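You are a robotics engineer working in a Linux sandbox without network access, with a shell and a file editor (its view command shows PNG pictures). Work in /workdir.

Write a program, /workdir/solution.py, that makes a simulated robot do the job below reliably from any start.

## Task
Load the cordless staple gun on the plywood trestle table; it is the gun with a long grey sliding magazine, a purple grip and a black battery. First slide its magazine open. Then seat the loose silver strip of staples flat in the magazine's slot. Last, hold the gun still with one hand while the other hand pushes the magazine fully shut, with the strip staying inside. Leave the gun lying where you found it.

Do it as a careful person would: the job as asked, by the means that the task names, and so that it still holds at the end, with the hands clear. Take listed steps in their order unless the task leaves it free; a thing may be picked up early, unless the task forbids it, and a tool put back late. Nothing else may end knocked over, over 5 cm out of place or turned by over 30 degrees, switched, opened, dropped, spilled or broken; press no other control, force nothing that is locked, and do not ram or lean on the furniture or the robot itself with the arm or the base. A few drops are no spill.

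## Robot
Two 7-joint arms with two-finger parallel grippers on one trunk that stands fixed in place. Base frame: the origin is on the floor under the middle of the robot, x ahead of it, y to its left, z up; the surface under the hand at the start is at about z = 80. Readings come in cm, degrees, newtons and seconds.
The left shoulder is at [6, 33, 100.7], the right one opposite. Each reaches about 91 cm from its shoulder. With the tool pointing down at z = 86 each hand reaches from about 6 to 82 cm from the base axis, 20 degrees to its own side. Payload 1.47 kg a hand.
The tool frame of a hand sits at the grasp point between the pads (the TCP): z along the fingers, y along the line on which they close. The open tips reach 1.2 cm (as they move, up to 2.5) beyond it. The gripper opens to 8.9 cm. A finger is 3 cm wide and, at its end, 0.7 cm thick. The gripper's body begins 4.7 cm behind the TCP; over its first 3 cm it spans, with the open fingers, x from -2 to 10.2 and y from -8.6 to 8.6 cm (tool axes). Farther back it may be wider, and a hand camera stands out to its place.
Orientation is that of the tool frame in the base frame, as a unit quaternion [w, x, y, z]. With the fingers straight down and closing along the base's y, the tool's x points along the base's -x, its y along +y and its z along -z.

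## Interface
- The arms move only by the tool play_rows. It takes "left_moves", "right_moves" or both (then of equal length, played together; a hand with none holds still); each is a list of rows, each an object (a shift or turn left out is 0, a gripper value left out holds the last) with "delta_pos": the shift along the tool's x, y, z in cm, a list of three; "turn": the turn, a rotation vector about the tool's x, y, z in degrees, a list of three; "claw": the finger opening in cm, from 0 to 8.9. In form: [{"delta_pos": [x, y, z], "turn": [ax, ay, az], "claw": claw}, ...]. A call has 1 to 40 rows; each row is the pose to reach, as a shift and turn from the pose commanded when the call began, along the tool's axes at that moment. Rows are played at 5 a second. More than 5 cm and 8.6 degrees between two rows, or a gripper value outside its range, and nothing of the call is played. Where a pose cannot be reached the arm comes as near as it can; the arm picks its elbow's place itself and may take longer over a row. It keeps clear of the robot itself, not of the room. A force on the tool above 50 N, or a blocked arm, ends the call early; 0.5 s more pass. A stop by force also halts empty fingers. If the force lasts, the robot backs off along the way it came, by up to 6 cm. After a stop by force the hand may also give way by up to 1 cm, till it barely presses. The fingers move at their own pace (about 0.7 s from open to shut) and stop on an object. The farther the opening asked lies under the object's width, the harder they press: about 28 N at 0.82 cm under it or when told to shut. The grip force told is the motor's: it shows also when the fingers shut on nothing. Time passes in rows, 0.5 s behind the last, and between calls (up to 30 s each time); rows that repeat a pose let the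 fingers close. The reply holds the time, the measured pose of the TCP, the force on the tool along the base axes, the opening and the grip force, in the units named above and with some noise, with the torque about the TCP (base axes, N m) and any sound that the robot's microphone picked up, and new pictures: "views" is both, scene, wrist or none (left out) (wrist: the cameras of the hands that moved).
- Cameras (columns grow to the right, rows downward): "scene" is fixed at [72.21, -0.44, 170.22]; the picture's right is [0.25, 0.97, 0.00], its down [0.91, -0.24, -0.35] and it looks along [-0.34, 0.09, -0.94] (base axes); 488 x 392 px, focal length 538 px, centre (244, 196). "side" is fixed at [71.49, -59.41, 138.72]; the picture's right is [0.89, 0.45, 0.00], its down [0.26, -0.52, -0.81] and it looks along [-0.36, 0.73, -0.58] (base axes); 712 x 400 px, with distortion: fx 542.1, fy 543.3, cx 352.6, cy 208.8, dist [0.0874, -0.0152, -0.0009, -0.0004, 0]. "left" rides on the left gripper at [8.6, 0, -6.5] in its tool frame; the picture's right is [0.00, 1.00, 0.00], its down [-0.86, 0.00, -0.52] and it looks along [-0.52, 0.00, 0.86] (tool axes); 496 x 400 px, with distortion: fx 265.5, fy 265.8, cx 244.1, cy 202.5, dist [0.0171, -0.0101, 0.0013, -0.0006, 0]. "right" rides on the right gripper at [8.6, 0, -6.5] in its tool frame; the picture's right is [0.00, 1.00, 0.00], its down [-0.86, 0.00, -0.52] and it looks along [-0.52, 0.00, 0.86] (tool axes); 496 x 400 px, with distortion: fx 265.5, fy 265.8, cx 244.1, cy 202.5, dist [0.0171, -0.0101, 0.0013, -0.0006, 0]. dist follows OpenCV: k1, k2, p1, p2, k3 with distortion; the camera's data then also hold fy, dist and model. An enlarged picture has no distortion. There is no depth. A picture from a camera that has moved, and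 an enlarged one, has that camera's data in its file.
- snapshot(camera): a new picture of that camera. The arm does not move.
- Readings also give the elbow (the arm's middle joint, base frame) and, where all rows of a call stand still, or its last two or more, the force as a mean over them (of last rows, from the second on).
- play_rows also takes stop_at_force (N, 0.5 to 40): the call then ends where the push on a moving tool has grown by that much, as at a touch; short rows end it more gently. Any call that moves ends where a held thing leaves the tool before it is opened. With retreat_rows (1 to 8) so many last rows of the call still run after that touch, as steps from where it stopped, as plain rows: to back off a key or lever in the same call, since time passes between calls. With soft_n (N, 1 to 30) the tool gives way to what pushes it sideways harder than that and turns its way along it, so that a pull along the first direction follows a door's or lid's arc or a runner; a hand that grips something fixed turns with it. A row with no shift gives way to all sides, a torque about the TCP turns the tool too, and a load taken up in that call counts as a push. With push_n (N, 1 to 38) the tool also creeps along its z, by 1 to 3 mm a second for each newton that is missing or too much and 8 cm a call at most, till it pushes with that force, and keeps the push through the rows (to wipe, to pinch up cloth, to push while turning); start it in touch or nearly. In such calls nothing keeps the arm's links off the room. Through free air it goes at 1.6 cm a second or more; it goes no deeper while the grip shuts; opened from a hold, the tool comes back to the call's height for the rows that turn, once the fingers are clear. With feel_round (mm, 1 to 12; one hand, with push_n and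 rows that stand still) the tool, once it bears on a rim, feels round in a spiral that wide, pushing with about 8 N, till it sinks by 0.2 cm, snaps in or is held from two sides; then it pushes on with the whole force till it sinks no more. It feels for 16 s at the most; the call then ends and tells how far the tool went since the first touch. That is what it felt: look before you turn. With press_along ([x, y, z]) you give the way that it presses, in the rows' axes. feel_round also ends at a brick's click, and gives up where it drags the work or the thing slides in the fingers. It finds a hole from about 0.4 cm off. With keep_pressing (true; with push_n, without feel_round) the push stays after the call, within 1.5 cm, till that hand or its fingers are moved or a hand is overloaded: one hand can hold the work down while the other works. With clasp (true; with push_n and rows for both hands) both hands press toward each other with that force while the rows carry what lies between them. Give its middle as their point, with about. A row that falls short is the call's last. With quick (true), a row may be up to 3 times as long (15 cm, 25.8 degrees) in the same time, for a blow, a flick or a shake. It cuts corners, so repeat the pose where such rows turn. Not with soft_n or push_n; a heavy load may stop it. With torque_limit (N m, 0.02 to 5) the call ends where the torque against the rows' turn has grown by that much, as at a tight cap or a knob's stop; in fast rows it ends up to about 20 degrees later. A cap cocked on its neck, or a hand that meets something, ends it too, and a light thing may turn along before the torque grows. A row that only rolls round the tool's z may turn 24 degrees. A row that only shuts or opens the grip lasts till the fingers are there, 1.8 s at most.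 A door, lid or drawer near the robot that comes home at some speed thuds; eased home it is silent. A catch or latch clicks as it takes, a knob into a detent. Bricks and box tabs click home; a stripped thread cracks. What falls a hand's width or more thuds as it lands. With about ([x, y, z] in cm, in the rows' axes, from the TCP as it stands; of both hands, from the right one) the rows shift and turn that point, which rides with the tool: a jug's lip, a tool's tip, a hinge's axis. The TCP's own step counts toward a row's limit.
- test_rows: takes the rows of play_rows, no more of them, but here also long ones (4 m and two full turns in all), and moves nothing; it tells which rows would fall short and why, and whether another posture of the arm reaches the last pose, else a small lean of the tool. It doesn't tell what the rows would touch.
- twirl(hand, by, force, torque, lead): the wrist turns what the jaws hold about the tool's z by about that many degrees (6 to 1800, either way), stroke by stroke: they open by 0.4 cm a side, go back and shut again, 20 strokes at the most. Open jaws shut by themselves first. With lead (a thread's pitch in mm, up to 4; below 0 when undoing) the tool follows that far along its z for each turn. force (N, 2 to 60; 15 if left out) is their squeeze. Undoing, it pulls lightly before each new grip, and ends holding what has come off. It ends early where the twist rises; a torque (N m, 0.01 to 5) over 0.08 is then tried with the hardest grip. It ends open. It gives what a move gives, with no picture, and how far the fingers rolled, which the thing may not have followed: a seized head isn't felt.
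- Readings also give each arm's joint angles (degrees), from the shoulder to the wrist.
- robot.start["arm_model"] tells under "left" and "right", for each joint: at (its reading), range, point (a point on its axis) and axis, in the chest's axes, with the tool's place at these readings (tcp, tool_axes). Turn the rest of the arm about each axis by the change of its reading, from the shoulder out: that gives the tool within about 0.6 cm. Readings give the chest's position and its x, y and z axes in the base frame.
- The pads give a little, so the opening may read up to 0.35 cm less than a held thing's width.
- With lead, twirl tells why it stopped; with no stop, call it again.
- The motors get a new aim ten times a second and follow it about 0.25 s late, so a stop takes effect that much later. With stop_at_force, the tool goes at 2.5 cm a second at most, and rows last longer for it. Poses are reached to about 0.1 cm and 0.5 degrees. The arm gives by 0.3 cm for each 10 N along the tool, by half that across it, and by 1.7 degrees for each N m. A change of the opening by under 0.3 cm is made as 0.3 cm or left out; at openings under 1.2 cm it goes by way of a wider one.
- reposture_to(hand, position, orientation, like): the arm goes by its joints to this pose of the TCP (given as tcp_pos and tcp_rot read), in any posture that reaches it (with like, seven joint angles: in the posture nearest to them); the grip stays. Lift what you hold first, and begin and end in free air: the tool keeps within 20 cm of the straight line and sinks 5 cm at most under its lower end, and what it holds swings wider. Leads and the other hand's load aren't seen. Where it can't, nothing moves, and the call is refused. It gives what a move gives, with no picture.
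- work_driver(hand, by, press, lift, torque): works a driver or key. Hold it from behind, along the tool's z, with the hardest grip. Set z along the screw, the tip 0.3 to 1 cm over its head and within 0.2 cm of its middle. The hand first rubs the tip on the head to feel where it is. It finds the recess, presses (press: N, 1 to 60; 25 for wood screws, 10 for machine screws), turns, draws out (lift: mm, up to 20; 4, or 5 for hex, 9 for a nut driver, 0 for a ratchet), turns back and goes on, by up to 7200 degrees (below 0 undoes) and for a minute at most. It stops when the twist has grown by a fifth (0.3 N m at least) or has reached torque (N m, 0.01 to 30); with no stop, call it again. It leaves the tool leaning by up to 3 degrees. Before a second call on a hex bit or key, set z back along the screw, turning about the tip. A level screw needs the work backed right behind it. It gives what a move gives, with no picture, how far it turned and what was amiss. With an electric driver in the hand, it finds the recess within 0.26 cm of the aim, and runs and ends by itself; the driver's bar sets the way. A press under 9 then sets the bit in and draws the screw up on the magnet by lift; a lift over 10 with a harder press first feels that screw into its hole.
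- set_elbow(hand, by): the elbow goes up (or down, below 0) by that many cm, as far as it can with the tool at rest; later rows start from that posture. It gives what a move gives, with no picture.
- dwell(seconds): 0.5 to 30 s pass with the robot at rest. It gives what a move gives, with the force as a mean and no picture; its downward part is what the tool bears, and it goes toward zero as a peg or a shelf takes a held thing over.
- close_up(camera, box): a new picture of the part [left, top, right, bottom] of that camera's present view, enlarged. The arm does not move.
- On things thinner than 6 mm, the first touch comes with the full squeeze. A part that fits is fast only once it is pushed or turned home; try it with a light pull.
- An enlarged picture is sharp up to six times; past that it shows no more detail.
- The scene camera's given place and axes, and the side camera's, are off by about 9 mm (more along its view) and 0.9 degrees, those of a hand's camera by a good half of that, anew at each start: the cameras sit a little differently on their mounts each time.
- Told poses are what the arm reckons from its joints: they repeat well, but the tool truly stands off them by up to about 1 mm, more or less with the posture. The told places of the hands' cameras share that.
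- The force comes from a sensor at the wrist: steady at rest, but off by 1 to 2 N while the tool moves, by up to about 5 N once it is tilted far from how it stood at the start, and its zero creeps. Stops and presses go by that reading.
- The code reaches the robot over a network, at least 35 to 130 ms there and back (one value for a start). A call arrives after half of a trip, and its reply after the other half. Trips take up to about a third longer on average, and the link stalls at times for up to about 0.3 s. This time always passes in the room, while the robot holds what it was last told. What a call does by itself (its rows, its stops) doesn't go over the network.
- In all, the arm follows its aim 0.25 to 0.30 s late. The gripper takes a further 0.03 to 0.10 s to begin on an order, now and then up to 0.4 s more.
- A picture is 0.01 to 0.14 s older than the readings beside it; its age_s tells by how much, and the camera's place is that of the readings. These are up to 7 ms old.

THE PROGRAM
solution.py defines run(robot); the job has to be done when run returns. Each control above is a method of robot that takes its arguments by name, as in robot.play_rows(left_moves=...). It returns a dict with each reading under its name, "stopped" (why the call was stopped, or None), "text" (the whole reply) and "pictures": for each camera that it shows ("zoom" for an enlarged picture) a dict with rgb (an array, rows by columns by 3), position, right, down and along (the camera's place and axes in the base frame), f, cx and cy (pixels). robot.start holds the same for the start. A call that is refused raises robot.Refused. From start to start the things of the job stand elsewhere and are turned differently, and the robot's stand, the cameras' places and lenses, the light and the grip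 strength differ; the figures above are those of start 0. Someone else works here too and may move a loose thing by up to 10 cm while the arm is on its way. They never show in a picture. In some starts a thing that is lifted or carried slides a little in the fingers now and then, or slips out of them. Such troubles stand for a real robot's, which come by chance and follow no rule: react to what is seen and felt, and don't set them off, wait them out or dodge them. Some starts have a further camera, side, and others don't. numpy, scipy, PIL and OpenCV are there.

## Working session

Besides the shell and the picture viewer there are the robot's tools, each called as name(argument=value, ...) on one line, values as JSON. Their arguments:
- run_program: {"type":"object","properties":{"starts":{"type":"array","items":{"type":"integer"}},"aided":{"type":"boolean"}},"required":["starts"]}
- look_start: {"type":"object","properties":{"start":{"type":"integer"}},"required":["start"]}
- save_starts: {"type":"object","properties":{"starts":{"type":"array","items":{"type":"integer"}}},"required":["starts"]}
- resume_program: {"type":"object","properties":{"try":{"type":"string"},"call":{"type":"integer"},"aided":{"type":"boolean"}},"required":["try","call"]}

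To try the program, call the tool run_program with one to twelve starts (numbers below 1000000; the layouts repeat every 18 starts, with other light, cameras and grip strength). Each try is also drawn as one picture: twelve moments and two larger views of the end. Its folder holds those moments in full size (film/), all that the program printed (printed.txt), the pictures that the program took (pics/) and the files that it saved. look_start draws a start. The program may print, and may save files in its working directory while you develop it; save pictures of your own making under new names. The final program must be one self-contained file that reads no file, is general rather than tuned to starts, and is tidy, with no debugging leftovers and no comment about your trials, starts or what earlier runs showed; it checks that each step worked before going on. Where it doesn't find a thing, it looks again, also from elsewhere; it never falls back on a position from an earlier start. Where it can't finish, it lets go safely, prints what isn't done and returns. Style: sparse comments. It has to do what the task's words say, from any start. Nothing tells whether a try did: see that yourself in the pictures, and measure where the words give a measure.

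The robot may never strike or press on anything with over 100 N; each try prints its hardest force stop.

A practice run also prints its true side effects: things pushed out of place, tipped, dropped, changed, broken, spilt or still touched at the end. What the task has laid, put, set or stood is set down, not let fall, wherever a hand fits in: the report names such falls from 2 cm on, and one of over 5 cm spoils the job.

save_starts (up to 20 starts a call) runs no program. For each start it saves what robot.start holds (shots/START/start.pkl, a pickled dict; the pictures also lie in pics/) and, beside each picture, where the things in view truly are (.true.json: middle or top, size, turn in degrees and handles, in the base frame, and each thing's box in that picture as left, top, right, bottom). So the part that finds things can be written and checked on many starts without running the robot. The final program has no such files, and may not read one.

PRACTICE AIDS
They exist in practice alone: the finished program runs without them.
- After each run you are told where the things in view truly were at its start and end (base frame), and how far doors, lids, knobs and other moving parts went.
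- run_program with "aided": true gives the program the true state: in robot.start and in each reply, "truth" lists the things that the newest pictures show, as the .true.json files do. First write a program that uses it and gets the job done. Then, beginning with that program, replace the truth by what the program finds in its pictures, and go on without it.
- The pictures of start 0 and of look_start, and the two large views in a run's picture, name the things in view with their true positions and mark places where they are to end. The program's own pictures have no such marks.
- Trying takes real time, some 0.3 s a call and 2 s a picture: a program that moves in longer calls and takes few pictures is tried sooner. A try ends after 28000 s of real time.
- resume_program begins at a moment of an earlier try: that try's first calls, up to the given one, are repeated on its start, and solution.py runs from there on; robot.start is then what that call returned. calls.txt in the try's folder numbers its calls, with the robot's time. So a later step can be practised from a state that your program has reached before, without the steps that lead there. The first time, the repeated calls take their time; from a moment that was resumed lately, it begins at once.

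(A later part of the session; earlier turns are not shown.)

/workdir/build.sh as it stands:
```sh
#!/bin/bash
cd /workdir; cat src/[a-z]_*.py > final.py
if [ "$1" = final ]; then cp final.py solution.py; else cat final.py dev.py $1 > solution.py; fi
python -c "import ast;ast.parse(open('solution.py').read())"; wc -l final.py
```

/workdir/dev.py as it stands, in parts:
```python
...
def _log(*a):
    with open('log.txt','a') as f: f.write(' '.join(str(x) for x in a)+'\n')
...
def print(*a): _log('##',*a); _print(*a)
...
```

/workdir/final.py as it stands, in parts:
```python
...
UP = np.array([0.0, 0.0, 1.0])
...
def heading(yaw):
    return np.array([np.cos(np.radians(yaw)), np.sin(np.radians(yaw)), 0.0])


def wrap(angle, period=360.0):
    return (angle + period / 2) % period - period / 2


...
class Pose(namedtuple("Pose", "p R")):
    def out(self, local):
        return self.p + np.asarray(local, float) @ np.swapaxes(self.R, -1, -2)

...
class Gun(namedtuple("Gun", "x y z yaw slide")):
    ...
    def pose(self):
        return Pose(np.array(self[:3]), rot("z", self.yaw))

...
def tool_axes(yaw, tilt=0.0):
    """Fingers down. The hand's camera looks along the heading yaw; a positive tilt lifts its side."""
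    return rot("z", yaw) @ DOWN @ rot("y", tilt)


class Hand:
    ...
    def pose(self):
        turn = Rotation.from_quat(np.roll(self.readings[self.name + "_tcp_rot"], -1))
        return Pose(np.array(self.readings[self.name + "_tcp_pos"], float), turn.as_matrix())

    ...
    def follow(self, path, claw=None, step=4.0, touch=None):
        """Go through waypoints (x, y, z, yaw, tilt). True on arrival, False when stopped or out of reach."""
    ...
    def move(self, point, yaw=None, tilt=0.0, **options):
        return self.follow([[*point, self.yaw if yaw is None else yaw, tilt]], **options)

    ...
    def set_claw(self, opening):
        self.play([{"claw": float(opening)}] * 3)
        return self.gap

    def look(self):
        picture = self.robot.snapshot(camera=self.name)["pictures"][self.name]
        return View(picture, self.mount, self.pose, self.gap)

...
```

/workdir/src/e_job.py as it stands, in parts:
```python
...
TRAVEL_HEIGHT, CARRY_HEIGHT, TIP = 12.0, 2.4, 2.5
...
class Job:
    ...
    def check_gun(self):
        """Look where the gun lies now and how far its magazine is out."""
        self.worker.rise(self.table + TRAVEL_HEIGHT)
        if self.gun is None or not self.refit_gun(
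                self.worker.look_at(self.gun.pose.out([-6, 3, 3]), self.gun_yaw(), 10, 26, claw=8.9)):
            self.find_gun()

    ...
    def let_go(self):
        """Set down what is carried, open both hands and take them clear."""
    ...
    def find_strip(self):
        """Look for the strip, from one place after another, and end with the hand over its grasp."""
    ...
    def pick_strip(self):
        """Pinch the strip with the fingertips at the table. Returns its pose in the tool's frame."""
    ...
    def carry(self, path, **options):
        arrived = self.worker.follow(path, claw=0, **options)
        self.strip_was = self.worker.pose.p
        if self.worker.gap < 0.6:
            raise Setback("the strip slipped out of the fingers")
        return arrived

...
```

```bash
cd /workdir && cat dev.py && cat x1.py && cat lg.sh && cat dump.py && ls runs
```

```text
import pickle as _pk, functools as _ft, time as _tm, traceback as _tb
_D=[]; _J=[]; _T={}; _R={}
def _log(*a):
    with open('log.txt','a') as f: f.write(' '.join(str(x) for x in a)+'\n')
_print=print
def print(*a): _log('##',*a); _print(*a)
def _tr(r):
    for t in r.get('truth') or []: _T[t['name']+('#top' if 'top' in t else '')]=t
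def _ts():
    s=_T.get('staple strip'); g=_T.get('staple gun magazine#top'); m=_T.get('staple gun magazine')
    return f"T strip {s and (s['centre'],s['yaw'],s['tilt'])} slot {g and g['top']} {m and m.get('now')}" if _T else ''
def _fmt(x):
    if isinstance(x,Gun): return 'Gun'+str(np.round(x,2).tolist())
    if isinstance(x,Pose): return f"P{np.round(x.p,2).tolist()}y{yaw_of(x):.0f}p{np.degrees(np.arcsin(np.clip(x.R[2,0],-1,1))):.1f}"
    if isinstance(x,(tuple,list)): return '('+', '.join(_fmt(a) for a in x[:3 if isinstance(x,list) else 9])+')'
    if isinstance(x,np.ndarray): return str(np.round(x,2).tolist())
    if isinstance(x,(float,np.floating)): return f"{x:.2f}"
    if isinstance(x,View): return 'view'
    return str(x)
def _wrap(o,n):
    f=globals()[n] if o is None else getattr(o,n)
    def w(*a,**k):
        r=f(*a,**k); _log(f"t{_R['r'].get('t')}",n,_fmt(r),_ts() if o is not None else ''); return r
    if o is None: globals()[n]=w
    else: setattr(o,n,w)
for _n in('fit_gun','spot_strips'): _wrap(None,_n)
for _n in('hold_gun','open_magazine','shut_magazine','hover_over','confirm_strip','pick_strip','measure_held','seat_strip','strip_in_slot','feel_slot','gun_still_there'): _wrap(Job,_n)
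_play=Hand.play
def _p(self,rows,**o):
    r=_play(self,rows,**o); R=self.readings; _R['r']=R; _tr(R)
    rg=np.array(R['arm_model'][self.name]['range']); q=np.array(R[self.name+'_joint angles']); mg=np.minimum(q-rg[:,0],rg[:,1]-q)
    import inspect
    _J.append((self.name,[f.function for f in inspect.stack()[1:7] if f.function not in('w','follow','move','reach','rise','carry','look_at','set_claw','<listcomp>')][0],q,mg,self.pose.p,self.yaw))
    if r or 'out of reach' in R['text'] or 'heard' in R['text']:
        _log(f"t{R['t']}",self.name,o,R[self.name+'_tcp_pos'],'F',R[self.name+'_wrist_force'],'gap',self.gap,str(R['stopped'])[:70],[x[:200] for x in R['text'].split('\n') if 'out of reach' in x or 'heard' in x],_ts() if 'left the tool' in R['text'] else '')
    return r
Hand.play=_p
def _look(self):
    r=self.robot.snapshot(camera=self.name); p=r['pictures'][self.name]; _tr(r)
    import inspect
    name='/'.join(f.function for f in inspect.stack()[1:5] if f.function not in('w','look_at','<listcomp>','run','_run'))
    _D.append(dict(p,name=name,tool=tuple(self.pose),gap=self.gap,mount=self.mount.copy(),truth=dict(_T),gun=_R['job'].gun and tuple(_R['job'].gun)))
    return View(p,self.mount,self.pose,self.gap)
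Hand.look=_look
_init=Job.__init__
def _i(self,robot): _init(self,robot); _R['job']=self; _R['r']=self.readings
Job.__init__=_i
_run=run
def run(robot):
    try: (globals().get('_experiment') or _run)(robot)
    except Exception: _log(_tb.format_exc()); raise
    finally:
        _pk.dump(_D,open('data.pkl','wb')); _pk.dump(_J,open('joints.pkl','wb')); _log('end',_R['r'].get('t'),_ts())

def _experiment(robot):
    global GRIP_OFFSET
    job=Job(robot); job.check_gun(); h=job.worker
    def inhand():
        s=_T['staple strip']; c=h.pose.into(s['centre']); return f"({c[0]:.1f},{c[2]:.1f},{s['tilt']})"
    for k in range(8):
        GRIP_OFFSET=(0.0,2.6)[k%2]
        o=[]
        try:
            held=job.pick_strip(); o.append(f"{held.p[0]:.1f}")
            home=job.gun.pose.out([-3,24,TIP]); p=h.pose.p; yaw=90+20*(k%3-1)
            for q in (p+UP*2.4,(p+home)/2+[4,0,2.4],home+[5,0,2.4],home+[4,0,4.8],home+[0,0,4.8],home+UP*.8):
                try: job.carry([[*q,yaw,0]],step=3)
                finally: h.look(); o.append(inhand())
        except Setback as e: o.append(str(e)+' '+_ts()[:50])
        _log('EXP',k,' '.join(o)); job.let_go()
#!/bin/bash
# lg.sh runglob pattern
for d in runs/$1; do echo "== $d"; grep -E "$2" $d/log.txt | sed -E 's/stopped in row [0-9]+ \([a-z]+ hand\): the force on the tool changed by as muc?h?/F-stop/; s/ slot \[.*//; s/stop_at_force/f/' | cut -c1-${3:-200}; done
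import pickle,sys,cv2,numpy as np
D=pickle.load(open(sys.argv[1],'rb'))
ims=[]
for p in D:
    im=cv2.resize(p['rgb'],(496,400))[...,::-1].copy(); cv2.putText(im,p['name'],(5,20),0,.7,(0,0,255),2); ims.append(im)
while len(ims)%4: ims.append(ims[0]*0)
cv2.imwrite(sys.argv[2],np.vstack([np.hstack(ims[i:i+4]) for i in range(0,len(ims),4)]))
002_start0
003_start0
004_start0
005_start0
006_start0
007_start0
008_start0
008_start4
008_start9
009_start5
010_start1
010_start10
010_start12
010_start13
010_start15
010_start2
010_start3
010_start6
010_start7
010_start8
011_start1
012_start11
012_start2
012_start3
012_start4
012_start5
012_start9
013_start10
013_start13
013_start2
013_start4
013_start6
013_start7
014_start13
014_start4
014_start5
014_start8
```

```bash
cd /workdir && ls runs/013_start4 runs/013_start4/film | head -40; cat runs/013_start4/printed.txt | head -30; cat runs/013_start2/log.txt | cut -c1-220
```

```text
runs/013_start4:
calls.txt
data.pkl
film
film.png
joints.pkl
log.txt
pics
printed.txt
solution.py

runs/013_start4/film:
00_0s.png
01_20s.png
02_40s.png
03_60s.png
04_77s.png
05_91s.png
06_110s.png
07_138s.png
08_165s.png
09_195s.png
10_236s.png
11_270s.png
Setback: the strip slipped out of the fingers
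Setback: the left hand did not get to [47.9  6.7 84.4]
Setback: the left hand did not get to [47.9  6.7 84.4]
Setback: the left hand did not get to [47.9  6.7 84.4]
Setback: the left hand did not get to [47.9  6.7 84.4]
Setback: the left hand did not get to [47.9  6.7 84.4]
Setback: the left hand did not get to [47.9  6.7 84.4]
Setback: the left hand did not get to [47.9  6.7 84.4]
Setback: the left hand did not get to [47.9  6.7 84.4]
Setback: the left hand did not get to [47.8  6.7 84.4]
The gun is not loaded and shut: the left hand did not get to [47.8  6.7 84.4].
t10.4 left {} [49.85, -11.92, 103.22] F [0.1, 0.0, 0.0] gap 8.88 None ['left hand out of reach, approached as far as the arm can: row 4 (row 4: the arm is stretched; short by 2.4 cm and 3.0 degrees)'] 
t19.5 fit_gun (Gun[52.85, -12.33, 79.9, 0.15, -0.03], [0.26, 0.1, -0.23, 0.34, -0.26, 0.31], 0.89) 
t25.9 gun_still_there True T strip ([56.9, 12.7, 80.4], 45.0, 0) slot [52.9, -12.5, 82.5] 0.0
t30.4 fit_gun (Gun[52.85, -12.43, 79.9, -0.03, -0.02], [0.26, 0.1, -0.23, 0.34, -0.26, 0.31], 0.60) 
t30.4 hold_gun None T strip ([56.9, 12.7, 80.4], 45.0, 0) slot [52.9, -12.5, 82.5] 0.0
t42.3 left {'stop_at_force': 6} [52.77, 5.31, 87.18] F [-0.7, -1.9, 0.2] gap 1.52 stopped in row 10 (left hand): the force on the tool changed by as muc [] 
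t51.7 fit_gun (Gun[52.78, -12.18, 79.9, 0.21, 11.05], [0.26, 0.1, -0.23, 0.34, -0.26, 0.31], 0.97) 
t51.7 open_magazine None T strip ([56.9, 12.7, 80.4], 45.0, 0) slot [52.8, -1.3, 82.5] 11.0
t53.8 spot_strips ((P[56.75, 12.79, 80.3]y45p0.0, 0.80), (P[55.18, 27.35, 80.45]y-1p0.0, 0.33), (P[36.62, 33.1, 80.3]y53p0.0, 0.11)) 
t60.5 spot_strips ((P[56.78, 12.86, 80.3]y45p0.0, 0.88), (P[60.76, 16.42, 80.3]y36p0.0, 0.39), (P[59.8, 16.31, 80.3]y52p0.0, 0.19)) 
t60.5 hover_over (P[56.78, 12.86, 80.3]y45p0.0, 45.09, 2.60, 3.00) T strip ([56.9, 12.7, 80.4], 45.0, 0) slot [52.8, -1.3, 82.5] 11.0
t64.3 confirm_strip P[56.76, 12.89, 80.3]y45p0.0 T strip ([56.9, 12.7, 80.4], 45.0, 0) slot [52.8, -1.3, 82.5] 11.0
t67.8 left {'stop_at_force': 3} [58.6, 14.73, 82.41] F [-0.7, 0.2, 0.6] gap 2.95 stopped in row 8 (left hand): the force on the tool changed by as much [] 
t68.8 confirm_strip P[56.77, 12.91, 80.3]y45p0.0 T strip ([56.9, 12.7, 80.4], 45.0, 0) slot [52.8, -1.3, 82.5] 11.0
t70.4 pick_strip P[2.55, 0.0, 2.15]y180p0.0 T strip ([56.8, 12.8, 80.4], 45.0, 0) slot [52.8, -1.3, 82.5] 11.0
t77.0 measure_held (P[2.62, 0.0, 2.19]y180p-1.5, view) T strip ([56.7, -1.2, 82.8], 90.0, 0) slot [52.8, -1.3, 82.5] 11.0
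t77.0 gun_still_there True T strip ([56.7, -1.2, 82.8], 90.0, 0) slot [52.8, -1.3, 82.5] 11.0
t82.6 left {'stop_at_force': 2.5} [52.77, 0.83, 86.83] F [-0.7, -0.1, 0.5] gap 1.07 stopped in row 11 (left hand): the force on the tool changed by as muc [] 
t84.0 seat_strip None T strip ([52.8, -1.3, 84.2], 90.0, 14) slot [52.8, -1.3, 82.5] 11.0
t88.8 fit_gun (Gun[52.77, -12.21, 79.9, 0.32, 11.12], [0.26, 0.1, -0.23, 0.34, -0.26, 0.31], 0.96) 
in_slot (P[52.38, -1.0, 83.0]y90p0.0, 0.89)
t90.5 strip_in_slot True T strip ([52.5, -1.0, 83.1], 91.0, 0) slot [52.7, -1.3, 82.5] 11.0
t100.5 left {'stop_at_force': 2} [52.7, -1.11, 85.88] F [-0.9, 0.3, 0.8] gap 0.0 stopped in row 18 (left hand): the force on the tool changed by as muc [] 
t101.7 feel_slot 0.74 T strip ([52.5, -1.0, 83.1], 91.0, 0) slot [52.7, -1.3, 82.5] 11.0
t108.5 gun_still_there True T strip ([52.5, -1.0, 83.1], 91.0, 0) slot [52.7, -1.3, 82.5] 11.0
t113.0 fit_gun (Gun[52.74, -12.29, 79.9, 0.25, 11.05], [0.26, 0.1, -0.23, 0.34, -0.26, 0.31], 0.86) 
t113.0 hold_gun None T strip ([52.5, -1.1, 83.1], 91.0, 0) slot [52.8, -1.3, 82.5] 11.0
t126.5 left {'stop_at_force': 15} [53.05, -6.88, 87.16] F [0.8, 10.7, -0.3] gap 1.68 None ['heard: click'] 
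t135.8 fit_gun (Gun[52.93, -12.41, 79.9, -0.27, -0.0], [0.26, 0.1, -0.23, 0.34, -0.26, 0.31], 0.96) 
t135.8 shut_magazine None T strip ([52.7, -12.5, 83.1], 91.0, 0) slot [52.9, -12.5, 82.5] 0.0
in_slot (P[52.66, -12.47, 83.0]y92p0.0, 0.88)
t137.4 strip_in_slot True T strip ([52.7, -12.5, 83.1], 91.0, 0) slot [52.9, -12.5, 82.5] 0.0
## The gun is loaded and shut.
end 138.9 T strip ([52.7, -12.5, 83.1], 91.0, 0) slot [52.9, -12.5, 82.5] 0.0
```

View /workdir/start0/pics/000_side.png

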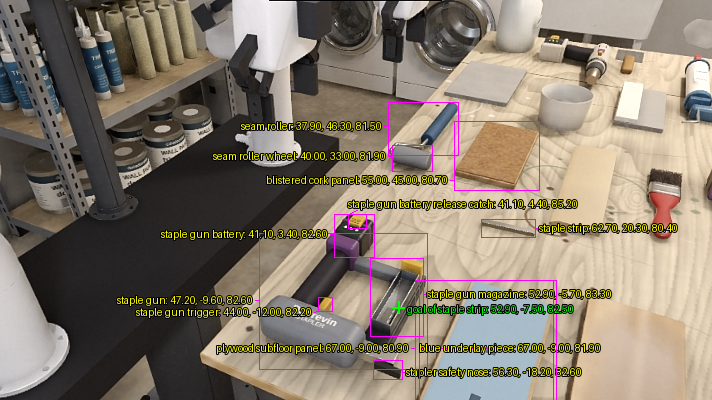

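```bash
cd /workdir && cat > x2.py <<'EOF'

def _experiment(robot):
    global GRIP_OFFSET
    GRIP_OFFSET=0.0
    job=Job(robot); job.check_gun(); h=job.worker
    def truth():
        h.look(); s=_T['staple strip']; return np.array(s['centre']),s['yaw'],s['tilt']
    home=job.gun.pose.out([-3,24,0])
    held=job.pick_strip(); job.carry([[*h.pose.p[:2],job.table+TIP+2,h.yaw,0],[*home[:2],job.table+TIP+2,90,0],[*home[:2],job.table+TIP+.1,90,0]]); h.set_claw(3)
    for k in range(20):
        v=k%5
        c,yaw,tilt=truth()
        if abs(tilt)>5 and abs(tilt)<175: _log('EXP flipped',tilt); break
        yaw=90+wrap(yaw-90,180); ph=(0,0,0,13,0)[v]; up=(0,0,0,0,.3)[v]
        def at(p,yaw,t,z): 
            A=tool_axes(yaw,t); return [*(np.r_[p[:2],job.table+z+1.5*abs(np.sin(np.radians(t)))]-A[:,2]*TIP),yaw,t]
        h.follow([at(c,yaw,ph,2),at(c,yaw,ph,.05+up)],claw=3,step=1); g=h.set_claw(0)
        t=(0,0,6,0,0)[v]
        h.follow([at(c,yaw,ph,2),at(home,90,t,1.65)],claw=0,step=2)
        c0,y0,t0=truth()
        h.set_claw((2.2,1.5,2.2,2.2,2.2)[v]); h.move(h.pose.p+UP*1.5,claw=3)
        c1,y1,t1=truth()
        _log('EXP',v,f"gap {g} z0 {c0[2]} tilt0 {t0} d",np.round(c1-c0,1),'dyaw',wrap(y1-y0,180),'tilt',t1)
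    job.let_go()
EOF
./build.sh x2.py
```

```text
897 final.py
```

run_program(starts=[2,4], aided=true)

```text
start 2: the program ran to its end; ended at 104 s after 94 calls; force stops 0; side effects: none; picture: runs/015_start2/film.png
truly, at the start (base frame, cm): staple gun magazine middle [52.9, -10.7, 83.3], slid to 0.0 (shut 0.0, open 11.0); staple strip middle [56.9, 12.7, 80.4], turned 45.0 degrees; staple gun magazine top [52.9, -12.5, 82.5], turned 90.0 degrees; staple gun middle [47.2, -14.6, 82.6], turned -180.0 degrees; staple gun trigger middle [44.0, -17.0, 82.2], slid to -0.0 (shut 0.0, open 0.7); staple gun battery release catch middle [41.1, -0.6, 85.2], turned to -0.0 degrees (shut 0.0, open 10.0); stapler safety nose middle [56.3, -23.2, 82.6], slid to -0.0 (shut 0.0, open 0.8); staple gun battery middle [41.1, -1.6, 82.6], turned -180.0 degrees; seam roller wheel middle [40.0, 28.0, 81.9], turned to 0.0 degrees (shut 0.0, open 360.0); blue underlay piece middle [67.0, -14.0, 81.9], turned 90.0 degrees; plywood subfloor panel middle [67.0, -14.0, 80.9], turned 90.0 degrees; seam roller middle [37.9, 41.3, 81.5], turned 90.0 degrees; blistered cork panel middle [55.0, 40.0, 80.7], turned 90.0 degrees
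truly, at the end (base frame, cm): staple gun magazine middle [52.9, -10.7, 83.3], slid to 0.0 (shut 0.0, open 11.0); staple strip middle [48.8, 11.7, 80.5], turned 87.0 degrees; staple gun magazine top [52.9, -12.5, 82.5], turned 90.0 degrees; staple gun middle [47.2, -14.6, 82.6], turned -180.0 degrees; staple gun battery release catch middle [41.1, -0.6, 85.2], turned to -0.0 degrees (shut 0.0, open 10.0); staple gun battery middle [41.1, -1.6, 82.6], turned -180.0 degrees; seam roller wheel middle [40.0, 28.0, 81.9], turned to 0.0 degrees (shut 0.0, open 360.0); blistered cork panel middle [55.0, 40.0, 80.7], turned 90.0 degrees; staple gun trigger middle [44.0, -17.0, 82.2], slid to -0.0 (shut 0.0, open 0.7); blue underlay piece middle [67.0, -14.0, 81.9], turned 90.0 degrees; plywood subfloor panel middle [67.0, -14.0, 80.9], turned 90.0 degrees; stapler safety nose middle [56.3, -23.2, 82.6], slid to -0.0 (shut 0.0, open 0.8); bare baseboard piece middle [72.9, 35.0, 80.6], turned 90.0 degrees; seam roller middle [37.9, 41.3, 81.5], turned 90.0 degrees; damp pine board middle [83.0, -12.0, 80.9], turned 90.0 degrees
truly, parts that move: staple gun magazine slides from 0 (shut) to 110 (open) mm: 0 at the start, 0 to 0 on the way, 0 at the end; staple gun trigger slides from 0 (shut) to 7 (open) mm: -0 at the start, -0 to -0 on the way, -0 at the end; staple gun battery release catch turns from 0 (shut) to 10 (open) degrees: -0 at the start, -0 to -0 on the way, -0 at the end; stapler safety nose slides from 0 (shut) to 8 (open) mm: -0 at the start, -0 to -0 on the way, -0 at the end; seam roller wheel turns from 0 (shut) to 360 (open) degrees: 0 at the start, 0 to 0 on the way, 0 at the end

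start 4: the program ran to its end; ended at 198 s after 188 calls; force stops 0; side effects: none; picture: runs/015_start4/film.png
truly, at the start (base frame, cm): staple gun magazine middle [47.9, -5.7, 83.3], slid to 0.0 (shut 0.0, open 11.0); staple strip middle [52.5, 18.8, 80.4], turned -78.0 degrees; staple gun magazine top [47.9, -7.5, 82.5], turned 90.0 degrees; staple gun middle [42.2, -9.6, 82.6], turned -180.0 degrees; staple gun battery release catch middle [36.1, 4.4, 85.2], turned to -0.0 degrees (shut 0.0, open 10.0); staple gun trigger middle [39.0, -12.0, 82.2], slid to -0.0 (shut 0.0, open 0.7); staple gun battery middle [36.1, 3.4, 82.6], turned -180.0 degrees; stapler safety nose middle [51.3, -18.2, 82.6], slid to -0.0 (shut 0.0, open 0.8); seam roller wheel middle [35.0, 33.0, 81.9], turned to 0.0 degrees (shut 0.0, open 360.0); blue underlay piece middle [62.0, -9.0, 81.9], turned 90.0 degrees; plywood subfloor panel middle [62.0, -9.0, 80.9], turned 90.0 degrees
truly, at the end (base frame, cm): staple gun magazine middle [47.9, -5.7, 83.3], slid to 0.0 (shut 0.0, open 11.0); staple strip middle [44.9, 16.5, 80.4], turned -90.0 degrees; staple gun magazine top [47.9, -7.5, 82.5], turned 90.0 degrees; staple gun middle [42.2, -9.6, 82.6], turned -180.0 degrees; staple gun battery release catch middle [36.1, 4.4, 85.2], turned to -0.0 degrees (shut 0.0, open 10.0); staple gun battery middle [36.1, 3.4, 82.6], turned -180.0 degrees; seam roller wheel middle [35.0, 33.0, 81.9], turned to 0.0 degrees (shut 0.0, open 360.0); staple gun trigger middle [39.0, -12.0, 82.2], slid to -0.0 (shut 0.0, open 0.7); blistered cork panel middle [50.0, 45.0, 80.7], turned 90.0 degrees; blue underlay piece middle [62.0, -9.0, 81.9], turned 90.0 degrees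; plywood subfloor panel middle [62.0, -9.0, 80.9], turned 90.0 degrees; stapler safety nose middle [51.3, -18.2, 82.6], slid to -0.0 (shut 0.0, open 0.8); bare baseboard piece middle [67.9, 40.0, 80.6], turned 90.0 degrees; seam roller middle [32.9, 46.3, 81.5], turned 90.0 degrees; damp pine board middle [78.0, -7.0, 80.9], turned 90.0 degrees
truly, parts that move: staple gun magazine slides from 0 (shut) to 110 (open) mm: 0 at the start, 0 to 0 on the way, 0 at the end; staple gun battery release catch turns from 0 (shut) to 10 (open) degrees: -0 at the start, -0 to -0 on the way, -0 at the end; staple gun trigger slides from 0 (shut) to 7 (open) mm: -0 at the start, -0 to -0 on the way, -0 at the end; stapler safety nose slides from 0 (shut) to 8 (open) mm: -0 at the start, -0 to -0 on the way, -0 at the end; seam roller wheel turns from 0 (shut) to 360 (open) degrees: 0 at the start, 0 to 0 on the way, 0 at the end
```

```bash
cd /workdir && ./lg.sh '015*' 'EXP|Trace|Error'
```

```text
== runs/015_start2
EXP 0 gap 1.07 z0 82.0 tilt0 1 d [-0.1  0.  -1.6] dyaw 3.0 tilt 0
EXP 1 gap 1.07 z0 82.1 tilt0 0 d [-0.3 -0.1 -1.7] dyaw 4.0 tilt 0
EXP 2 gap 1.07 z0 82.2 tilt0 6 d [ 0.   0.  -1.8] dyaw 0.0 tilt 0
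EXP 3 gap 1.12 z0 81.7 tilt0 13 d [ 0.   0.1 -1.3] dyaw 0.0 tilt 0
EXP 4 gap 1.07 z0 81.8 tilt0 0 d [ 0.5 -0.1 -1.4] dyaw 3.0 tilt 0
EXP 0 gap 1.07 z0 81.9 tilt0 1 d [ 0.   0.  -1.5] dyaw 0.0 tilt 0
EXP 1 gap 1.07 z0 82.0 tilt0 0 d [ 0.1  0.  -1.6] dyaw 5.0 tilt 0
EXP 2 gap 1.12 z0 82.3 tilt0 6 d [-1.   0.2 -1.8] dyaw -3.0 tilt 90
EXP flipped 90
== runs/015_start4
EXP 0 gap 1.08 z0 81.9 tilt0 0 d [ 0.1  0.  -1.5] dyaw -1.0 tilt 0
EXP 1 gap 1.08 z0 82.1 tilt0 0 d [ 0.   0.  -1.7] dyaw -4.0 tilt 0
EXP 2 gap 1.11 z0 82.2 tilt0 6 d [ 0.   0.  -1.8] dyaw 6.0 tilt 0
EXP 3 gap 1.08 z0 81.7 tilt0 13 d [ 0.7  0.2 -1.3] dyaw -11.0 tilt 0
EXP 4 gap 1.08 z0 81.7 tilt0 0 d [-0.5  0.  -1.3] dyaw 5.0 tilt 0
EXP 0 gap 1.08 z0 82.0 tilt0 0 d [-0.3  0.2 -1.6] dyaw 1.0 tilt 0
EXP 1 gap 1.11 z0 82.1 tilt0 0 d [ 0.   0.  -1.7] dyaw 1.0 tilt 0
EXP 2 gap 1.11 z0 82.2 tilt0 6 d [-0.1  0.  -1.8] dyaw 0.0 tilt 0
EXP 3 gap 1.11 z0 81.7 tilt0 13 d [ 0.2  0.2 -1.3] dyaw -2.0 tilt 0
EXP 4 gap 1.08 z0 81.6 tilt0 0 d [-0.3  0.  -1.2] dyaw 4.0 tilt 0
EXP 0 gap 1.08 z0 82.0 tilt0 1 d [-0.2  0.  -1.6] dyaw 0.0 tilt 0
EXP 1 gap 1.11 z0 82.0 tilt0 0 d [ 0.   0.  -1.6] dyaw 0.0 tilt 0
EXP 2 gap 1.08 z0 82.2 tilt0 6 d [ 0.  -0.1 -1.8] dyaw 0.0 tilt 0
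EXP 3 gap 1.11 z0 80.4 tilt0 0 d [0. 0. 0.] dyaw 0.0 tilt 0
EXP 4 gap 1.08 z0 81.6 tilt0 1 d [ 0.   0.  -1.2] dyaw -3.0 tilt 0
EXP 0 gap 1.08 z0 82.0 tilt0 1 d [ 0.   0.  -1.6] dyaw 0.0 tilt 0
EXP 1 gap 1.08 z0 82.0 tilt0 0 d [ 0.1  0.  -1.6] dyaw -5.0 tilt 0
EXP 2 gap 1.08 z0 82.2 tilt0 6 d [ 0.  -0.1 -1.8] dyaw 0.0 tilt 0
EXP 3 gap 1.08 z0 81.7 tilt0 13 d [ 0.   0.3 -1.3] dyaw 0.0 tilt 0
EXP 4 gap 1.08 z0 81.6 tilt0 0 d [ 0.  -0.1 -1.2] dyaw 0.0 tilt 0
```

```bash
cd /workdir && ./lg.sh '014*' 'EXP'; grep -E 'left the tool|slip' runs/01[1-5]*/log.txt | cut -c1-260; sed -n 1,12p runs/015_start4/calls.txt; grep -n "EXP" runs/015_start4/log.txt | head -3
```

```text
== runs/014_start13
EXP 0 -0.1 (-0.0,2.2,0) (-0.0,2.2,0) (-0.0,2.2,1) (-0.1,2.2,0) (-0.0,2.2,0) (-0.1,2.2,0)
EXP 1 the strip is no longer where it was T strip ([61.4, 21.4, 80.4], -111.0, 0)
EXP 2 0.0 (-0.0,2.2,1) (0.0,2.2,0) (-0.0,2.2,1) (0.0,2.2,0) (0.0,2.2,0) (-0.0,2.2,0)
EXP 3 2.6 (2.7,2.2,0) (2.6,2.2,0) (2.6,3.2,10) (2.6,3.3,10) (2.6,3.1,11) (2.5,2.9,0) the strip slipped out of the fingers T strip ([54.0, 14.1, 80.4], -109.0, 0)
EXP 4 0.0 (0.1,2.2,0) (0.1,2.2,0) (0.1,2.2,1) (0.0,2.3,0) (0.0,2.3,0) (0.0,2.3,0)
EXP 5 2.6 (2.7,2.2,0) (2.9,4.4,90) the strip slipped out of the fingers T strip ([60.4, 15.4, 80.5], -70.0, 90)
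EXP 6 the strip lay on its side T strip ([60.3, 15.4, 80.6], -70.0, 90)
EXP 7 the strip lay on its side T strip ([60.2, 15.3, 80.6], -70.0, 90)
== runs/014_start4
EXP 0 -0.0 (-0.0,2.1,1) (-0.0,2.1,1) (-0.0,2.2,0) (0.0,2.1,0) (-0.0,2.1,0) (-0.0,2.1,0)
EXP 1 2.7 (2.4,3.6,14) (2.6,3.4,12) (2.5,3.4,11) (2.5,3.4,11) (2.5,3.3,12) (2.7,2.8,0) the strip slipped out of the fingers T strip ([44.8, 13.9, 80.4], -92.0, 0)
EXP 2 -0.1 (-0.1,2.1,0) (-0.1,2.2,0) (-0.1,2.2,1) (0.0,2.2,0) (-0.0,2.2,0) (-0.1,2.2,0)
EXP 3 the strip is no longer where it was T strip ([51.0, 9.6, 80.4], -71.0, 0)
EXP 4 -0.0 (0.0,2.2,0) (0.0,2.2,0) (-0.0,2.2,0) (0.0,2.1,0) (0.1,2.2,0) (0.1,2.1,0)
EXP 5 2.6 (2.5,2.2,1) (2.5,2.2,1) (2.5,2.2,0) (2.6,2.2,0) (2.6,2.2,1) (2.6,2.2,0)
EXP 6 0.0 (0.0,2.2,0) (-0.0,2.1,0) (-0.0,2.1,0) (0.0,2.2,0) (0.0,2.1,0) (0.0,2.1,0)
EXP 7 2.6 (2.6,2.2,0) (2.6,2.2,0) (2.6,2.1,0) (2.6,2.2,0) (2.5,2.2,0) (2.6,2.2,0)
== runs/014_start5
EXP 0 the strip is no longer where it was T strip ([54.6, 16.5, 80.4], 79.0, 0)
EXP 1 2.6 (2.5,2.2,0) (2.4,2.2,0) (2.5,2.2,0) (2.4,2.2,0) (2.5,2.2,0) (2.4,2.2,0)
EXP 2 -0.0 (-0.2,2.2,1) (-0.2,2.1,0) (-0.2,2.2,1) (-0.2,2.2,0) (-0.2,2.2,1) (-0.1,2.1,0)
EXP 3 2.6 (2.6,2.2,0) (2.5,2.2,0) (2.5,2.3,0) (2.5,2.2,0) (2.5,2.2,0) (2.7,2.9,0) the strip slipped out of the fingers T strip ([53.9, 9.1, 80.4], 70.0, 0)
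EXP 4 -0.1 (-0.1,2.2,1) (-0.2,2.2,0) (-0.1,2.2,0) (-0.1,2.2,0) (-0.2,2.2,0) (-0.2,2.2,0)
EXP 5 2.6 (2.4,2.4,2) (2.5,2.5,2) (2.5,2.6,2) (2.5,2.5,2) (2.4,2.4,2) (2.4,2.6,4)
EXP 6 -0.0 (-0.1,2.2,0) (-0.1,2.2,0) (-0.1,2.2,0) (-0.0,2.2,0) (-0.1,2.2,0) (-0.1,2.2,0)
EXP 7 2.6 (2.5,2.2,0) (2.5,2.3,1) (2.4,2.3,2) (2.5,2.3,1) (2.4,2.3,2) (2.5,2.3,1)
== runs/014_start8
EXP 0 -0.1 (-0.1,2.2,0) (-0.2,2.1,0) (-0.1,2.2,1) (-0.2,2.2,0) (-0.1,2.2,0) (-0.2,2.2,0)
EXP 1 2.6 (2.6,2.2,0) (2.5,2.2,0) (2.5,2.2,1) (2.5,2.2,0) (2.5,2.2,0) (2.5,2.2,1)
EXP 2 -0.0 (-0.1,2.2,0) (-0.1,2.2,0) (-0.1,2.2,0) (-0.1,2.2,0) (-0.1,2.2,0) (-0.1,2.2,0)
EXP 3 2.6 (2.6,2.2,0) (2.5,2.3,0) (2.4,2.4,2) (2.6,2.5,2) (2.5,2.4,2) (2.5,2.5,2)
EXP 4 0.0 (-0.0,2.2,0) (-0.1,2.2,0) (0.0,2.2,0) (-0.0,2.2,0) (-0.0,2.3,0) (-0.0,2.2,0)
EXP 5 2.6 (2.5,2.2,0) (2.6,2.2,0) (2.6,2.2,0) (2.5,2.2,0) (2.5,2.2,0) (2.5,2.2,0)
EXP 6 -0.1 (-0.0,2.2,1) (-0.1,2.2,0) (-0.0,2.2,0) (-0.0,2.2,0) (-0.1,2.2,0) (-0.1,2.2,0)
EXP 7 2.6 (2.6,2.5,3) (2.6,2.5,3) (2.5,2.5,3) (2.6,2.5,3) (2.6,2.5,2) (2.6,2.6,3)
runs/012_start2/log.txt:t92.0 left {} [53.91, 11.19, 84.94] F [-0.4, 0.1, 0.5] gap 0.0 stopped in row 5 (left hand): the held thing left the tool; the comman [] T strip ([51.8, 7.1, 80.4], 52.0, 0) slot [52.8, -1.4, 82.5] 11.0
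runs/012_start2/log.txt:## Setback: the strip slipped out of the fingers
runs/012_start4/log.txt:t74.1 left {} [51.78, 13.14, 85.52] F [-0.2, 0.1, 0.4] gap 0.0 stopped in row 12 (left hand): the held thing left the tool; the comma [] T strip ([52.0, 12.5, 80.4], -89.0, 0) slot [47.6, 3.7, 82.5] 11.0
runs/012_start4/log.txt:## Setback: the strip slipped out of the fingers
runs/013_start13/log.txt:t82.1 left {} [61.56, 14.57, 84.89] F [0.2, 0.2, 0.7] gap 0.0 stopped in row 34 (left hand): the held thing left the tool; the comma [] T strip ([61.5, 13.7, 80.4], -91.0, 0) slot [57.6, 3.6, 82.5] 11.0
runs/013_start13/log.txt:## Setback: the strip slipped out of the fingers
runs/013_start4/log.txt:## Setback: the strip slipped out of the fingers
runs/014_start13/log.txt:t129.9 left {} [54.77, 16.46, 83.27] F [-0.3, -0.6, 3.4] gap 0.0 stopped in row 3 (left hand): the held thing left the tool; the comman [] T strip ([54.0, 14.1, 80.4], -109.0, 0) slot [57.9, -7.5, 82.5] 0.0
runs/014_start13/log.txt:EXP 3 2.6 (2.7,2.2,0) (2.6,2.2,0) (2.6,3.2,10) (2.6,3.3,10) (2.6,3.1,11) (2.5,2.9,0) the strip slipped out of the fingers T strip ([54.0, 14.1, 80.4], -109.0, 0) slot [57.9
runs/014_start13/log.txt:t131.0 left {} [54.74, 16.48, 88.5] F [0.0, 0.3, 0.0] gap 0.0 stopped in row 2 (left hand): the held thing left the tool; the comman [] T strip ([54.0, 14.1, 80.4], -109.0, 0) slot [57.9, -7.5, 82.5] 0.0
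runs/014_start13/log.txt:t186.1 left {} [58.78, 17.87, 84.87] F [-0.2, -0.4, 0.6] gap 0.0 stopped in row 3 (left hand): the held thing left the tool; the comman [] T strip ([60.4, 15.4, 80.5], -70.0, 90) slot [57.9, -7.5, 82.5] 0.0
runs/014_start13/log.txt:EXP 5 2.6 (2.7,2.2,0) (2.9,4.4,90) the strip slipped out of the fingers T strip ([60.4, 15.4, 80.5], -70.0, 90) slot [57.9
runs/014_start4/log.txt:t79.2 left {} [44.77, 16.57, 83.21] F [-0.2, 0.2, 1.6] gap 0.0 stopped in row 3 (left hand): the held thing left the tool; the comman [] T strip ([44.8, 13.9, 80.4], -92.0, 0) slot [47.9, -7.5, 82.5] 0.0
runs/014_start4/log.txt:EXP 1 2.7 (2.4,3.6,14) (2.6,3.4,12) (2.5,3.4,11) (2.5,3.4,11) (2.5,3.3,12) (2.7,2.8,0) the strip slipped out of the fingers T strip ([44.8, 13.9, 80.4], -92.0, 0) slot [47.9,
runs/014_start4/log.txt:t80.4 left {} [44.77, 16.66, 89.24] F [0.0, 0.2, 0.1] gap 0.0 stopped in row 3 (left hand): the held thing left the tool; the comman [] T strip ([44.8, 13.9, 80.4], -92.0, 0) slot [47.9, -7.5, 82.5] 0.0
runs/014_start5/log.txt:t124.5 left {} [54.91, 11.54, 83.32] F [0.3, -0.3, 0.6] gap 0.0 stopped in row 3 (left hand): the held thing left the tool; the comman [] T strip ([53.9, 9.1, 80.4], 70.0, 0) slot [57.9, -12.5, 82.5] 0.0
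runs/014_start5/log.txt:EXP 3 2.6 (2.6,2.2,0) (2.5,2.2,0) (2.5,2.3,0) (2.5,2.2,0) (2.5,2.2,0) (2.7,2.9,0) the strip slipped out of the fingers T strip ([53.9, 9.1, 80.4], 70.0, 0) slot [57.9, -
runs/015_start4/log.txt:t144.8 left {} [44.82, 16.52, 84.15] F [0.2, 0.0, 0.0] gap 0.0 stopped in row 4 (left hand): the held thing left the tool; the comman [] T strip ([44.9, 16.6, 80.4], -90.0, 0) slot [47.9, -7.5, 82.5] 0.0
1 4.6 s play_rows
2 7.1 s play_rows
3 8.9 s play_rows
4 9.0 s snapshot
5 11.1 s play_rows
6 11.2 s snapshot
7 14.8 s play_rows
8 14.9 s snapshot
9 18.4 s play_rows
10 18.5 s snapshot
11 20.8 s play_rows
12 20.9 s snapshot
10:EXP 0 gap 1.08 z0 81.9 tilt0 0 d [ 0.1  0.  -1.5] dyaw -1.0 tilt 0
11:EXP 1 gap 1.08 z0 82.1 tilt0 0 d [ 0.   0.  -1.7] dyaw -4.0 tilt 0
12:EXP 2 gap 1.11 z0 82.2 tilt0 6 d [ 0.   0.  -1.8] dyaw 6.0 tilt 0
```

```bash
cd /workdir && cat > x2.py <<'EOF'

def _experiment(robot):
    global GRIP_OFFSET
    GRIP_OFFSET=0.0
    job=Job(robot); job.check_gun(); h=job.worker
    def truth():
        h.look(); s=_T['staple strip']; return np.array(s['centre']),s['yaw'],s['tilt']
    home=job.gun.pose.out([-3,24,0])
    held=job.pick_strip(); job.carry([[*h.pose.p[:2],job.table+TIP+2,h.yaw,0],[*home[:2],job.table+TIP+2,90,0],[*home[:2],job.table+TIP+.1,90,0]]); h.set_claw(3)
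    def at(p,yaw,t,z): 
        A=tool_axes(yaw,t); return [*(np.r_[p[:2],job.table+z+1.5*abs(np.sin(np.radians(t)))]-A[:,2]*TIP),yaw,t]
    c,yaw,tilt=truth()
    for k in range(48):
        v=k%4
        if abs(tilt)>5 and abs(tilt)<175: _log('EXP flipped',tilt); break
        yaw=90+wrap(yaw-90,180)
        h.follow([at(c,yaw,0,2),at(c,yaw,0,.05)],claw=3,step=1); g=h.set_claw(0)
        h.follow([at(c,yaw,0,2),at(home,90,0,1.65)],claw=0,step=2)
        c0,y0,t0=truth()
        gs=[h.set_claw(w) for w in ((1.2,),(1.3,),(0.88,1.2),(1.14,))[v]]; h.move(h.pose.p+UP*1.5,claw=3)
        c,yaw,tilt=truth()
        _log('EXP',v,f"gap {g} {gs} z0 {c0[2]} tilt0 {t0} d",np.round(c-c0,1),'dyaw',wrap(yaw-y0,180),'tilt',tilt)
    job.let_go()
EOF
./build.sh x2.py
```

```text
897 final.py
```

run_program(starts=[2], aided=true)

```text
start 2: the program ran to its end; ended at 54 s after 37 calls; force stops 0; side effects: none; picture: runs/016_start2/film.png
truly, at the start (base frame, cm): staple gun magazine middle [52.9, -10.7, 83.3], slid to 0.0 (shut 0.0, open 11.0); staple strip middle [56.9, 12.7, 80.4], turned 45.0 degrees; staple gun magazine top [52.9, -12.5, 82.5], turned 90.0 degrees; staple gun middle [47.2, -14.6, 82.6], turned -180.0 degrees; staple gun trigger middle [44.0, -17.0, 82.2], slid to -0.0 (shut 0.0, open 0.7); staple gun battery release catch middle [41.1, -0.6, 85.2], turned to -0.0 degrees (shut 0.0, open 10.0); stapler safety nose middle [56.3, -23.2, 82.6], slid to -0.0 (shut 0.0, open 0.8); staple gun battery middle [41.1, -1.6, 82.6], turned -180.0 degrees; seam roller wheel middle [40.0, 28.0, 81.9], turned to 0.0 degrees (shut 0.0, open 360.0); blue underlay piece middle [67.0, -14.0, 81.9], turned 90.0 degrees; plywood subfloor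 panel middle [67.0, -14.0, 80.9], turned 90.0 degrees; seam roller middle [37.9, 41.3, 81.5], turned 90.0 degrees; blistered cork panel middle [55.0, 40.0, 80.7], turned 90.0 degrees
truly, at the end (base frame, cm): staple gun magazine middle [52.9, -10.7, 83.3], slid to 0.0 (shut 0.0, open 11.0); staple strip middle [50.9, 11.6, 80.5], turned 90.0 degrees; staple gun magazine top [52.9, -12.5, 82.5], turned 90.0 degrees; staple gun middle [47.2, -14.6, 82.6], turned -180.0 degrees; staple gun battery release catch middle [41.1, -0.6, 85.2], turned to -0.0 degrees (shut 0.0, open 10.0); staple gun battery middle [41.1, -1.6, 82.6], turned -180.0 degrees; seam roller wheel middle [40.0, 28.0, 81.9], turned to 0.0 degrees (shut 0.0, open 360.0); staple gun trigger middle [44.0, -17.0, 82.2], slid to -0.0 (shut 0.0, open 0.7); blistered cork panel middle [55.0, 40.0, 80.7], turned 90.0 degrees; blue underlay piece middle [67.0, -14.0, 81.9], turned 90.0 degrees; plywood subfloor panel middle [67.0, -14.0, 80.9], turned 90.0 degrees; stapler safety nose middle [56.3, -23.2, 82.6], slid to -0.0 (shut 0.0, open 0.8); bare baseboard piece middle [72.9, 35.0, 80.6], turned 90.0 degrees; seam roller middle [37.9, 41.3, 81.5], turned 90.0 degrees; damp pine board middle [83.0, -12.0, 80.9], turned 90.0 degrees
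truly, parts that move: staple gun magazine slides from 0 (shut) to 110 (open) mm: 0 at the start, 0 to 0 on the way, 0 at the end; staple gun trigger slides from 0 (shut) to 7 (open) mm: -0 at the start, -0 to -0 on the way, -0 at the end; staple gun battery release catch turns from 0 (shut) to 10 (open) degrees: -0 at the start, -0 to -0 on the way, -0 at the end; stapler safety nose slides from 0 (shut) to 8 (open) mm: -0 at the start, -0 to -0 on the way, -0 at the end; seam roller wheel turns from 0 (shut) to 360 (open) degrees: 0 at the start, 0 to 0 on the way, 0 at the end
```

```bash
cd /workdir && ./lg.sh '016*' 'EXP|Trace|Error' | sort -s -k2,2
```

```text
EXP 0 gap 1.07 [1.2] z0 82.0 tilt0 0 d [ 1.4 -0.1 -1.5] dyaw 3.0 tilt 90
EXP flipped 90
== runs/016_start2
```

```bash
cd /workdir && cat > x2.py <<'EOF'

def _experiment(robot):
    global GRIP_OFFSET
    GRIP_OFFSET=0.0
    job=Job(robot); job.check_gun(); h=job.worker
    def truth():
        s=_T['staple strip']; return np.array(s['centre']),90+wrap(s['yaw']-90,180),s['tilt']
    home=job.gun.pose.out([-3,24,0])
    held=job.pick_strip(); job.carry([[*h.pose.p[:2],job.table+TIP+2,h.yaw,0],[*home[:2],job.table+TIP+2,90,0],[*home[:2],job.table+TIP+.1,90,0]]); h.set_claw(3)
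    h.move(h.pose.p+UP*3); h.look()
    def at(p,yaw,t,z): 
        A=tool_axes(yaw,t); return [*(np.r_[p[:2],job.table+z+1.5*abs(np.sin(np.radians(t)))]-A[:,2]*TIP),yaw,t]
    c,yaw,tilt=truth()
    # offset, grip lift, pick tilt, place tilt, opening
    V=[(0,0,0,0,2.2),(0,.35,0,0,2.2),(1.5,0,0,-21.5,2.2),(2.6,0,0,-17,2.2),(0,0,0,-33,2.2),(0,0,15.5,0,2.2),(0,0,0,0,1.5)]
    for k in range(112):
        v=k%len(V); off,up,ph,t,w=V[v]
        for _ in range(4):
            if abs(abs(tilt)-90)>10: break
            s=heading(yaw+90)
            h.follow([at(c+s*.7,yaw,0,2.5),at(c+s*.7,yaw,0,1.5)],claw=0,step=1)
            h.follow([at(c+s*.7,yaw,0,1.0),at(c+s*2.2,yaw,0,1.0)],claw=0,step=.25); h.move(h.pose.p+UP*1.5,claw=3)
            c1,yaw,tilt=truth(); _log('ROLL',np.round(c1-c,1),tilt); c=c1
        g=c+heading(yaw)*off
        h.follow([at(g,yaw,ph,2),at(g,yaw,ph,.05+up)],claw=3,step=1); g=h.set_claw(0)
        h.follow([at(c+heading(yaw)*off,yaw,ph,2),at(home,90,-t,2),at(home,90,-t,1.65)],claw=0,step=2)
        c0,y0,t0=truth()
        gs=h.set_claw(w); h.move(h.pose.p+UP*1.5,tilt=h.tilt,claw=3)
        c,yaw,tl=truth()
        _log('EXP',v,f"gap {g} z0 {c0[2]} tilt0 {t0} d",*np.round(c-c0,1),'dyaw',wrap(yaw-y0,180),'tilt',tl,'FLIP' if abs(abs(tl)-90)<10 else '')
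        tilt=tl
    job.let_go()
EOF
./build.sh x2.py
```

```text
897 final.py
```

run_program(starts=[2], aided=true)

```text
start 2: the program crashed; ended at 41 s after 26 calls; force stops 0; side effects: none; picture: runs/017_start2/film.png
truly, at the start (base frame, cm): staple gun magazine middle [52.9, -10.7, 83.3], slid to 0.0 (shut 0.0, open 11.0); staple strip middle [56.9, 12.7, 80.4], turned 45.0 degrees; staple gun magazine top [52.9, -12.5, 82.5], turned 90.0 degrees; staple gun middle [47.2, -14.6, 82.6], turned -180.0 degrees; staple gun trigger middle [44.0, -17.0, 82.2], slid to -0.0 (shut 0.0, open 0.7); staple gun battery release catch middle [41.1, -0.6, 85.2], turned to -0.0 degrees (shut 0.0, open 10.0); stapler safety nose middle [56.3, -23.2, 82.6], slid to -0.0 (shut 0.0, open 0.8); staple gun battery middle [41.1, -1.6, 82.6], turned -180.0 degrees; seam roller wheel middle [40.0, 28.0, 81.9], turned to 0.0 degrees (shut 0.0, open 360.0); blue underlay piece middle [67.0, -14.0, 81.9], turned 90.0 degrees; plywood subfloor panel middle [67.0, -14.0, 80.9], turned 90.0 degrees; seam roller middle [37.9, 41.3, 81.5], turned 90.0 degrees; blistered cork panel middle [55.0, 40.0, 80.7], turned 90.0 degrees
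truly, at the end (base frame, cm): staple gun magazine middle [52.9, -10.7, 83.3], slid to 0.0 (shut 0.0, open 11.0); staple strip middle [53.8, 12.1, 80.4], turned 68.0 degrees; staple gun magazine top [52.9, -12.5, 82.5], turned 90.0 degrees; staple gun middle [47.2, -14.6, 82.6], turned -180.0 degrees; staple gun battery release catch middle [41.1, -0.6, 85.2], turned to -0.0 degrees (shut 0.0, open 10.0); staple gun battery middle [41.1, -1.6, 82.6], turned -180.0 degrees; seam roller wheel middle [40.0, 28.0, 81.9], turned to 0.0 degrees (shut 0.0, open 360.0); blistered cork panel middle [55.0, 40.0, 80.7], turned 90.0 degrees; staple gun trigger middle [44.0, -17.0, 82.2], slid to -0.0 (shut 0.0, open 0.7); blue underlay piece middle [67.0, -14.0, 81.9], turned 90.0 degrees; plywood subfloor panel middle [67.0, -14.0, 80.9], turned 90.0 degrees; bare baseboard piece middle [72.9, 35.0, 80.6], turned 90.0 degrees; stapler safety nose middle [56.3, -23.2, 82.6], slid to -0.0 (shut 0.0, open 0.8); seam roller middle [37.9, 41.3, 81.5], turned 90.0 degrees; damp pine board middle [83.0, -12.0, 80.9], turned 90.0 degrees
truly, parts that move: staple gun magazine slides from 0 (shut) to 110 (open) mm: 0 at the start, 0 to 0 on the way, 0 at the end; staple gun trigger slides from 0 (shut) to 7 (open) mm: -0 at the start, -0 to -0 on the way, -0 at the end; staple gun battery release catch turns from 0 (shut) to 10 (open) degrees: -0 at the start, -0 to -0 on the way, -0 at the end; stapler safety nose slides from 0 (shut) to 8 (open) mm: -0 at the start, -0 to -0 on the way, -0 at the end; seam roller wheel turns from 0 (shut) to 360 (open) degrees: 0 at the start, 0 to 0 on the way, 0 at the end
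Traceback (most recent call last):
  File "solution.py", line 949, in run
    try: (globals().get('_experiment') or _run)(robot)
         ~~~~~~~~~~~~~~~~~~~~~~~~~~~~~~~~~~~~~~^^^^^^^
  File "solution.py", line 961, in _experiment
    held=job.pick_strip(); job.carry([[*h.pose.p[:2],job.table+TIP+2,h.yaw,0],[*home[:2],job.table+TIP+2,90,0],[*home[:2],job.table+TIP+.1,90,0]]); h.set_claw(3)
                           ~~~~~~~~~^^^^^^^^^^^^^^^^^^^^^^^^^^^^^^^^^^^^^^^^^^^^^^^^^^^^^^^^^^^^^^^^^^^^^^^^^^^^^^^^^^^^^^^^^^^^^^^^^^^^^^^^^^^^^^
  File "solution.py", line 787, in carry
    raise Setback("the strip slipped out of the fingers")
<run_path>.Setback: the strip slipped out of the fingers
```

```bash
cd /workdir && cat > st.py <<'EOF'
import sys,re,collections,glob
R=collections.defaultdict(list)
for f in glob.glob('runs/'+sys.argv[1]+'/log.txt'):
  for l in open(f):
    p=l.split()
    if p and p[0]=='EXP' and len(p)>14: R[p[1]].append(f"{float(p[9]):.1f}/{float(p[13]):.0f}"+('F' if 'FLIP' in l else '')+('L' if abs(float(p[11]))<.2 else '')); R[p[1]+'z'].append(p[5]+'/'+p[7])
    elif p and p[0] in('ROLL','Traceback'): print(l.strip())
for k in sorted(R): print(k,' '.join(R[k] if k[-1]!='z' else R[k][:4]))
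EOF
python st.py '017*'
```

```text
Traceback (most recent call last):
```

```bash
cd /workdir && python - <<'EOF'
s=open('x2.py').read()
a=s.index("    held=job.pick_strip()"); b=s.index("    def at(")
s=s[:a]+"    job.find_strip(); h.move(h.pose.p-UP*4,claw=3)\n"+s[b:]
s=s.replace("h.follow([at(g,yaw,ph,2),","h.follow([at(g,yaw,ph,2),")
s=s.replace("        c0,y0,t0=truth()\n","        c0,y0,t0=truth()\n        if h.gap<.5: h.look(); c,yaw,tilt=truth(); _log('ROLL lost',v,k,tilt); continue\n")
open('x2.py','w').write(s)
EOF
./build.sh x2.py
```

```text
897 final.py
```

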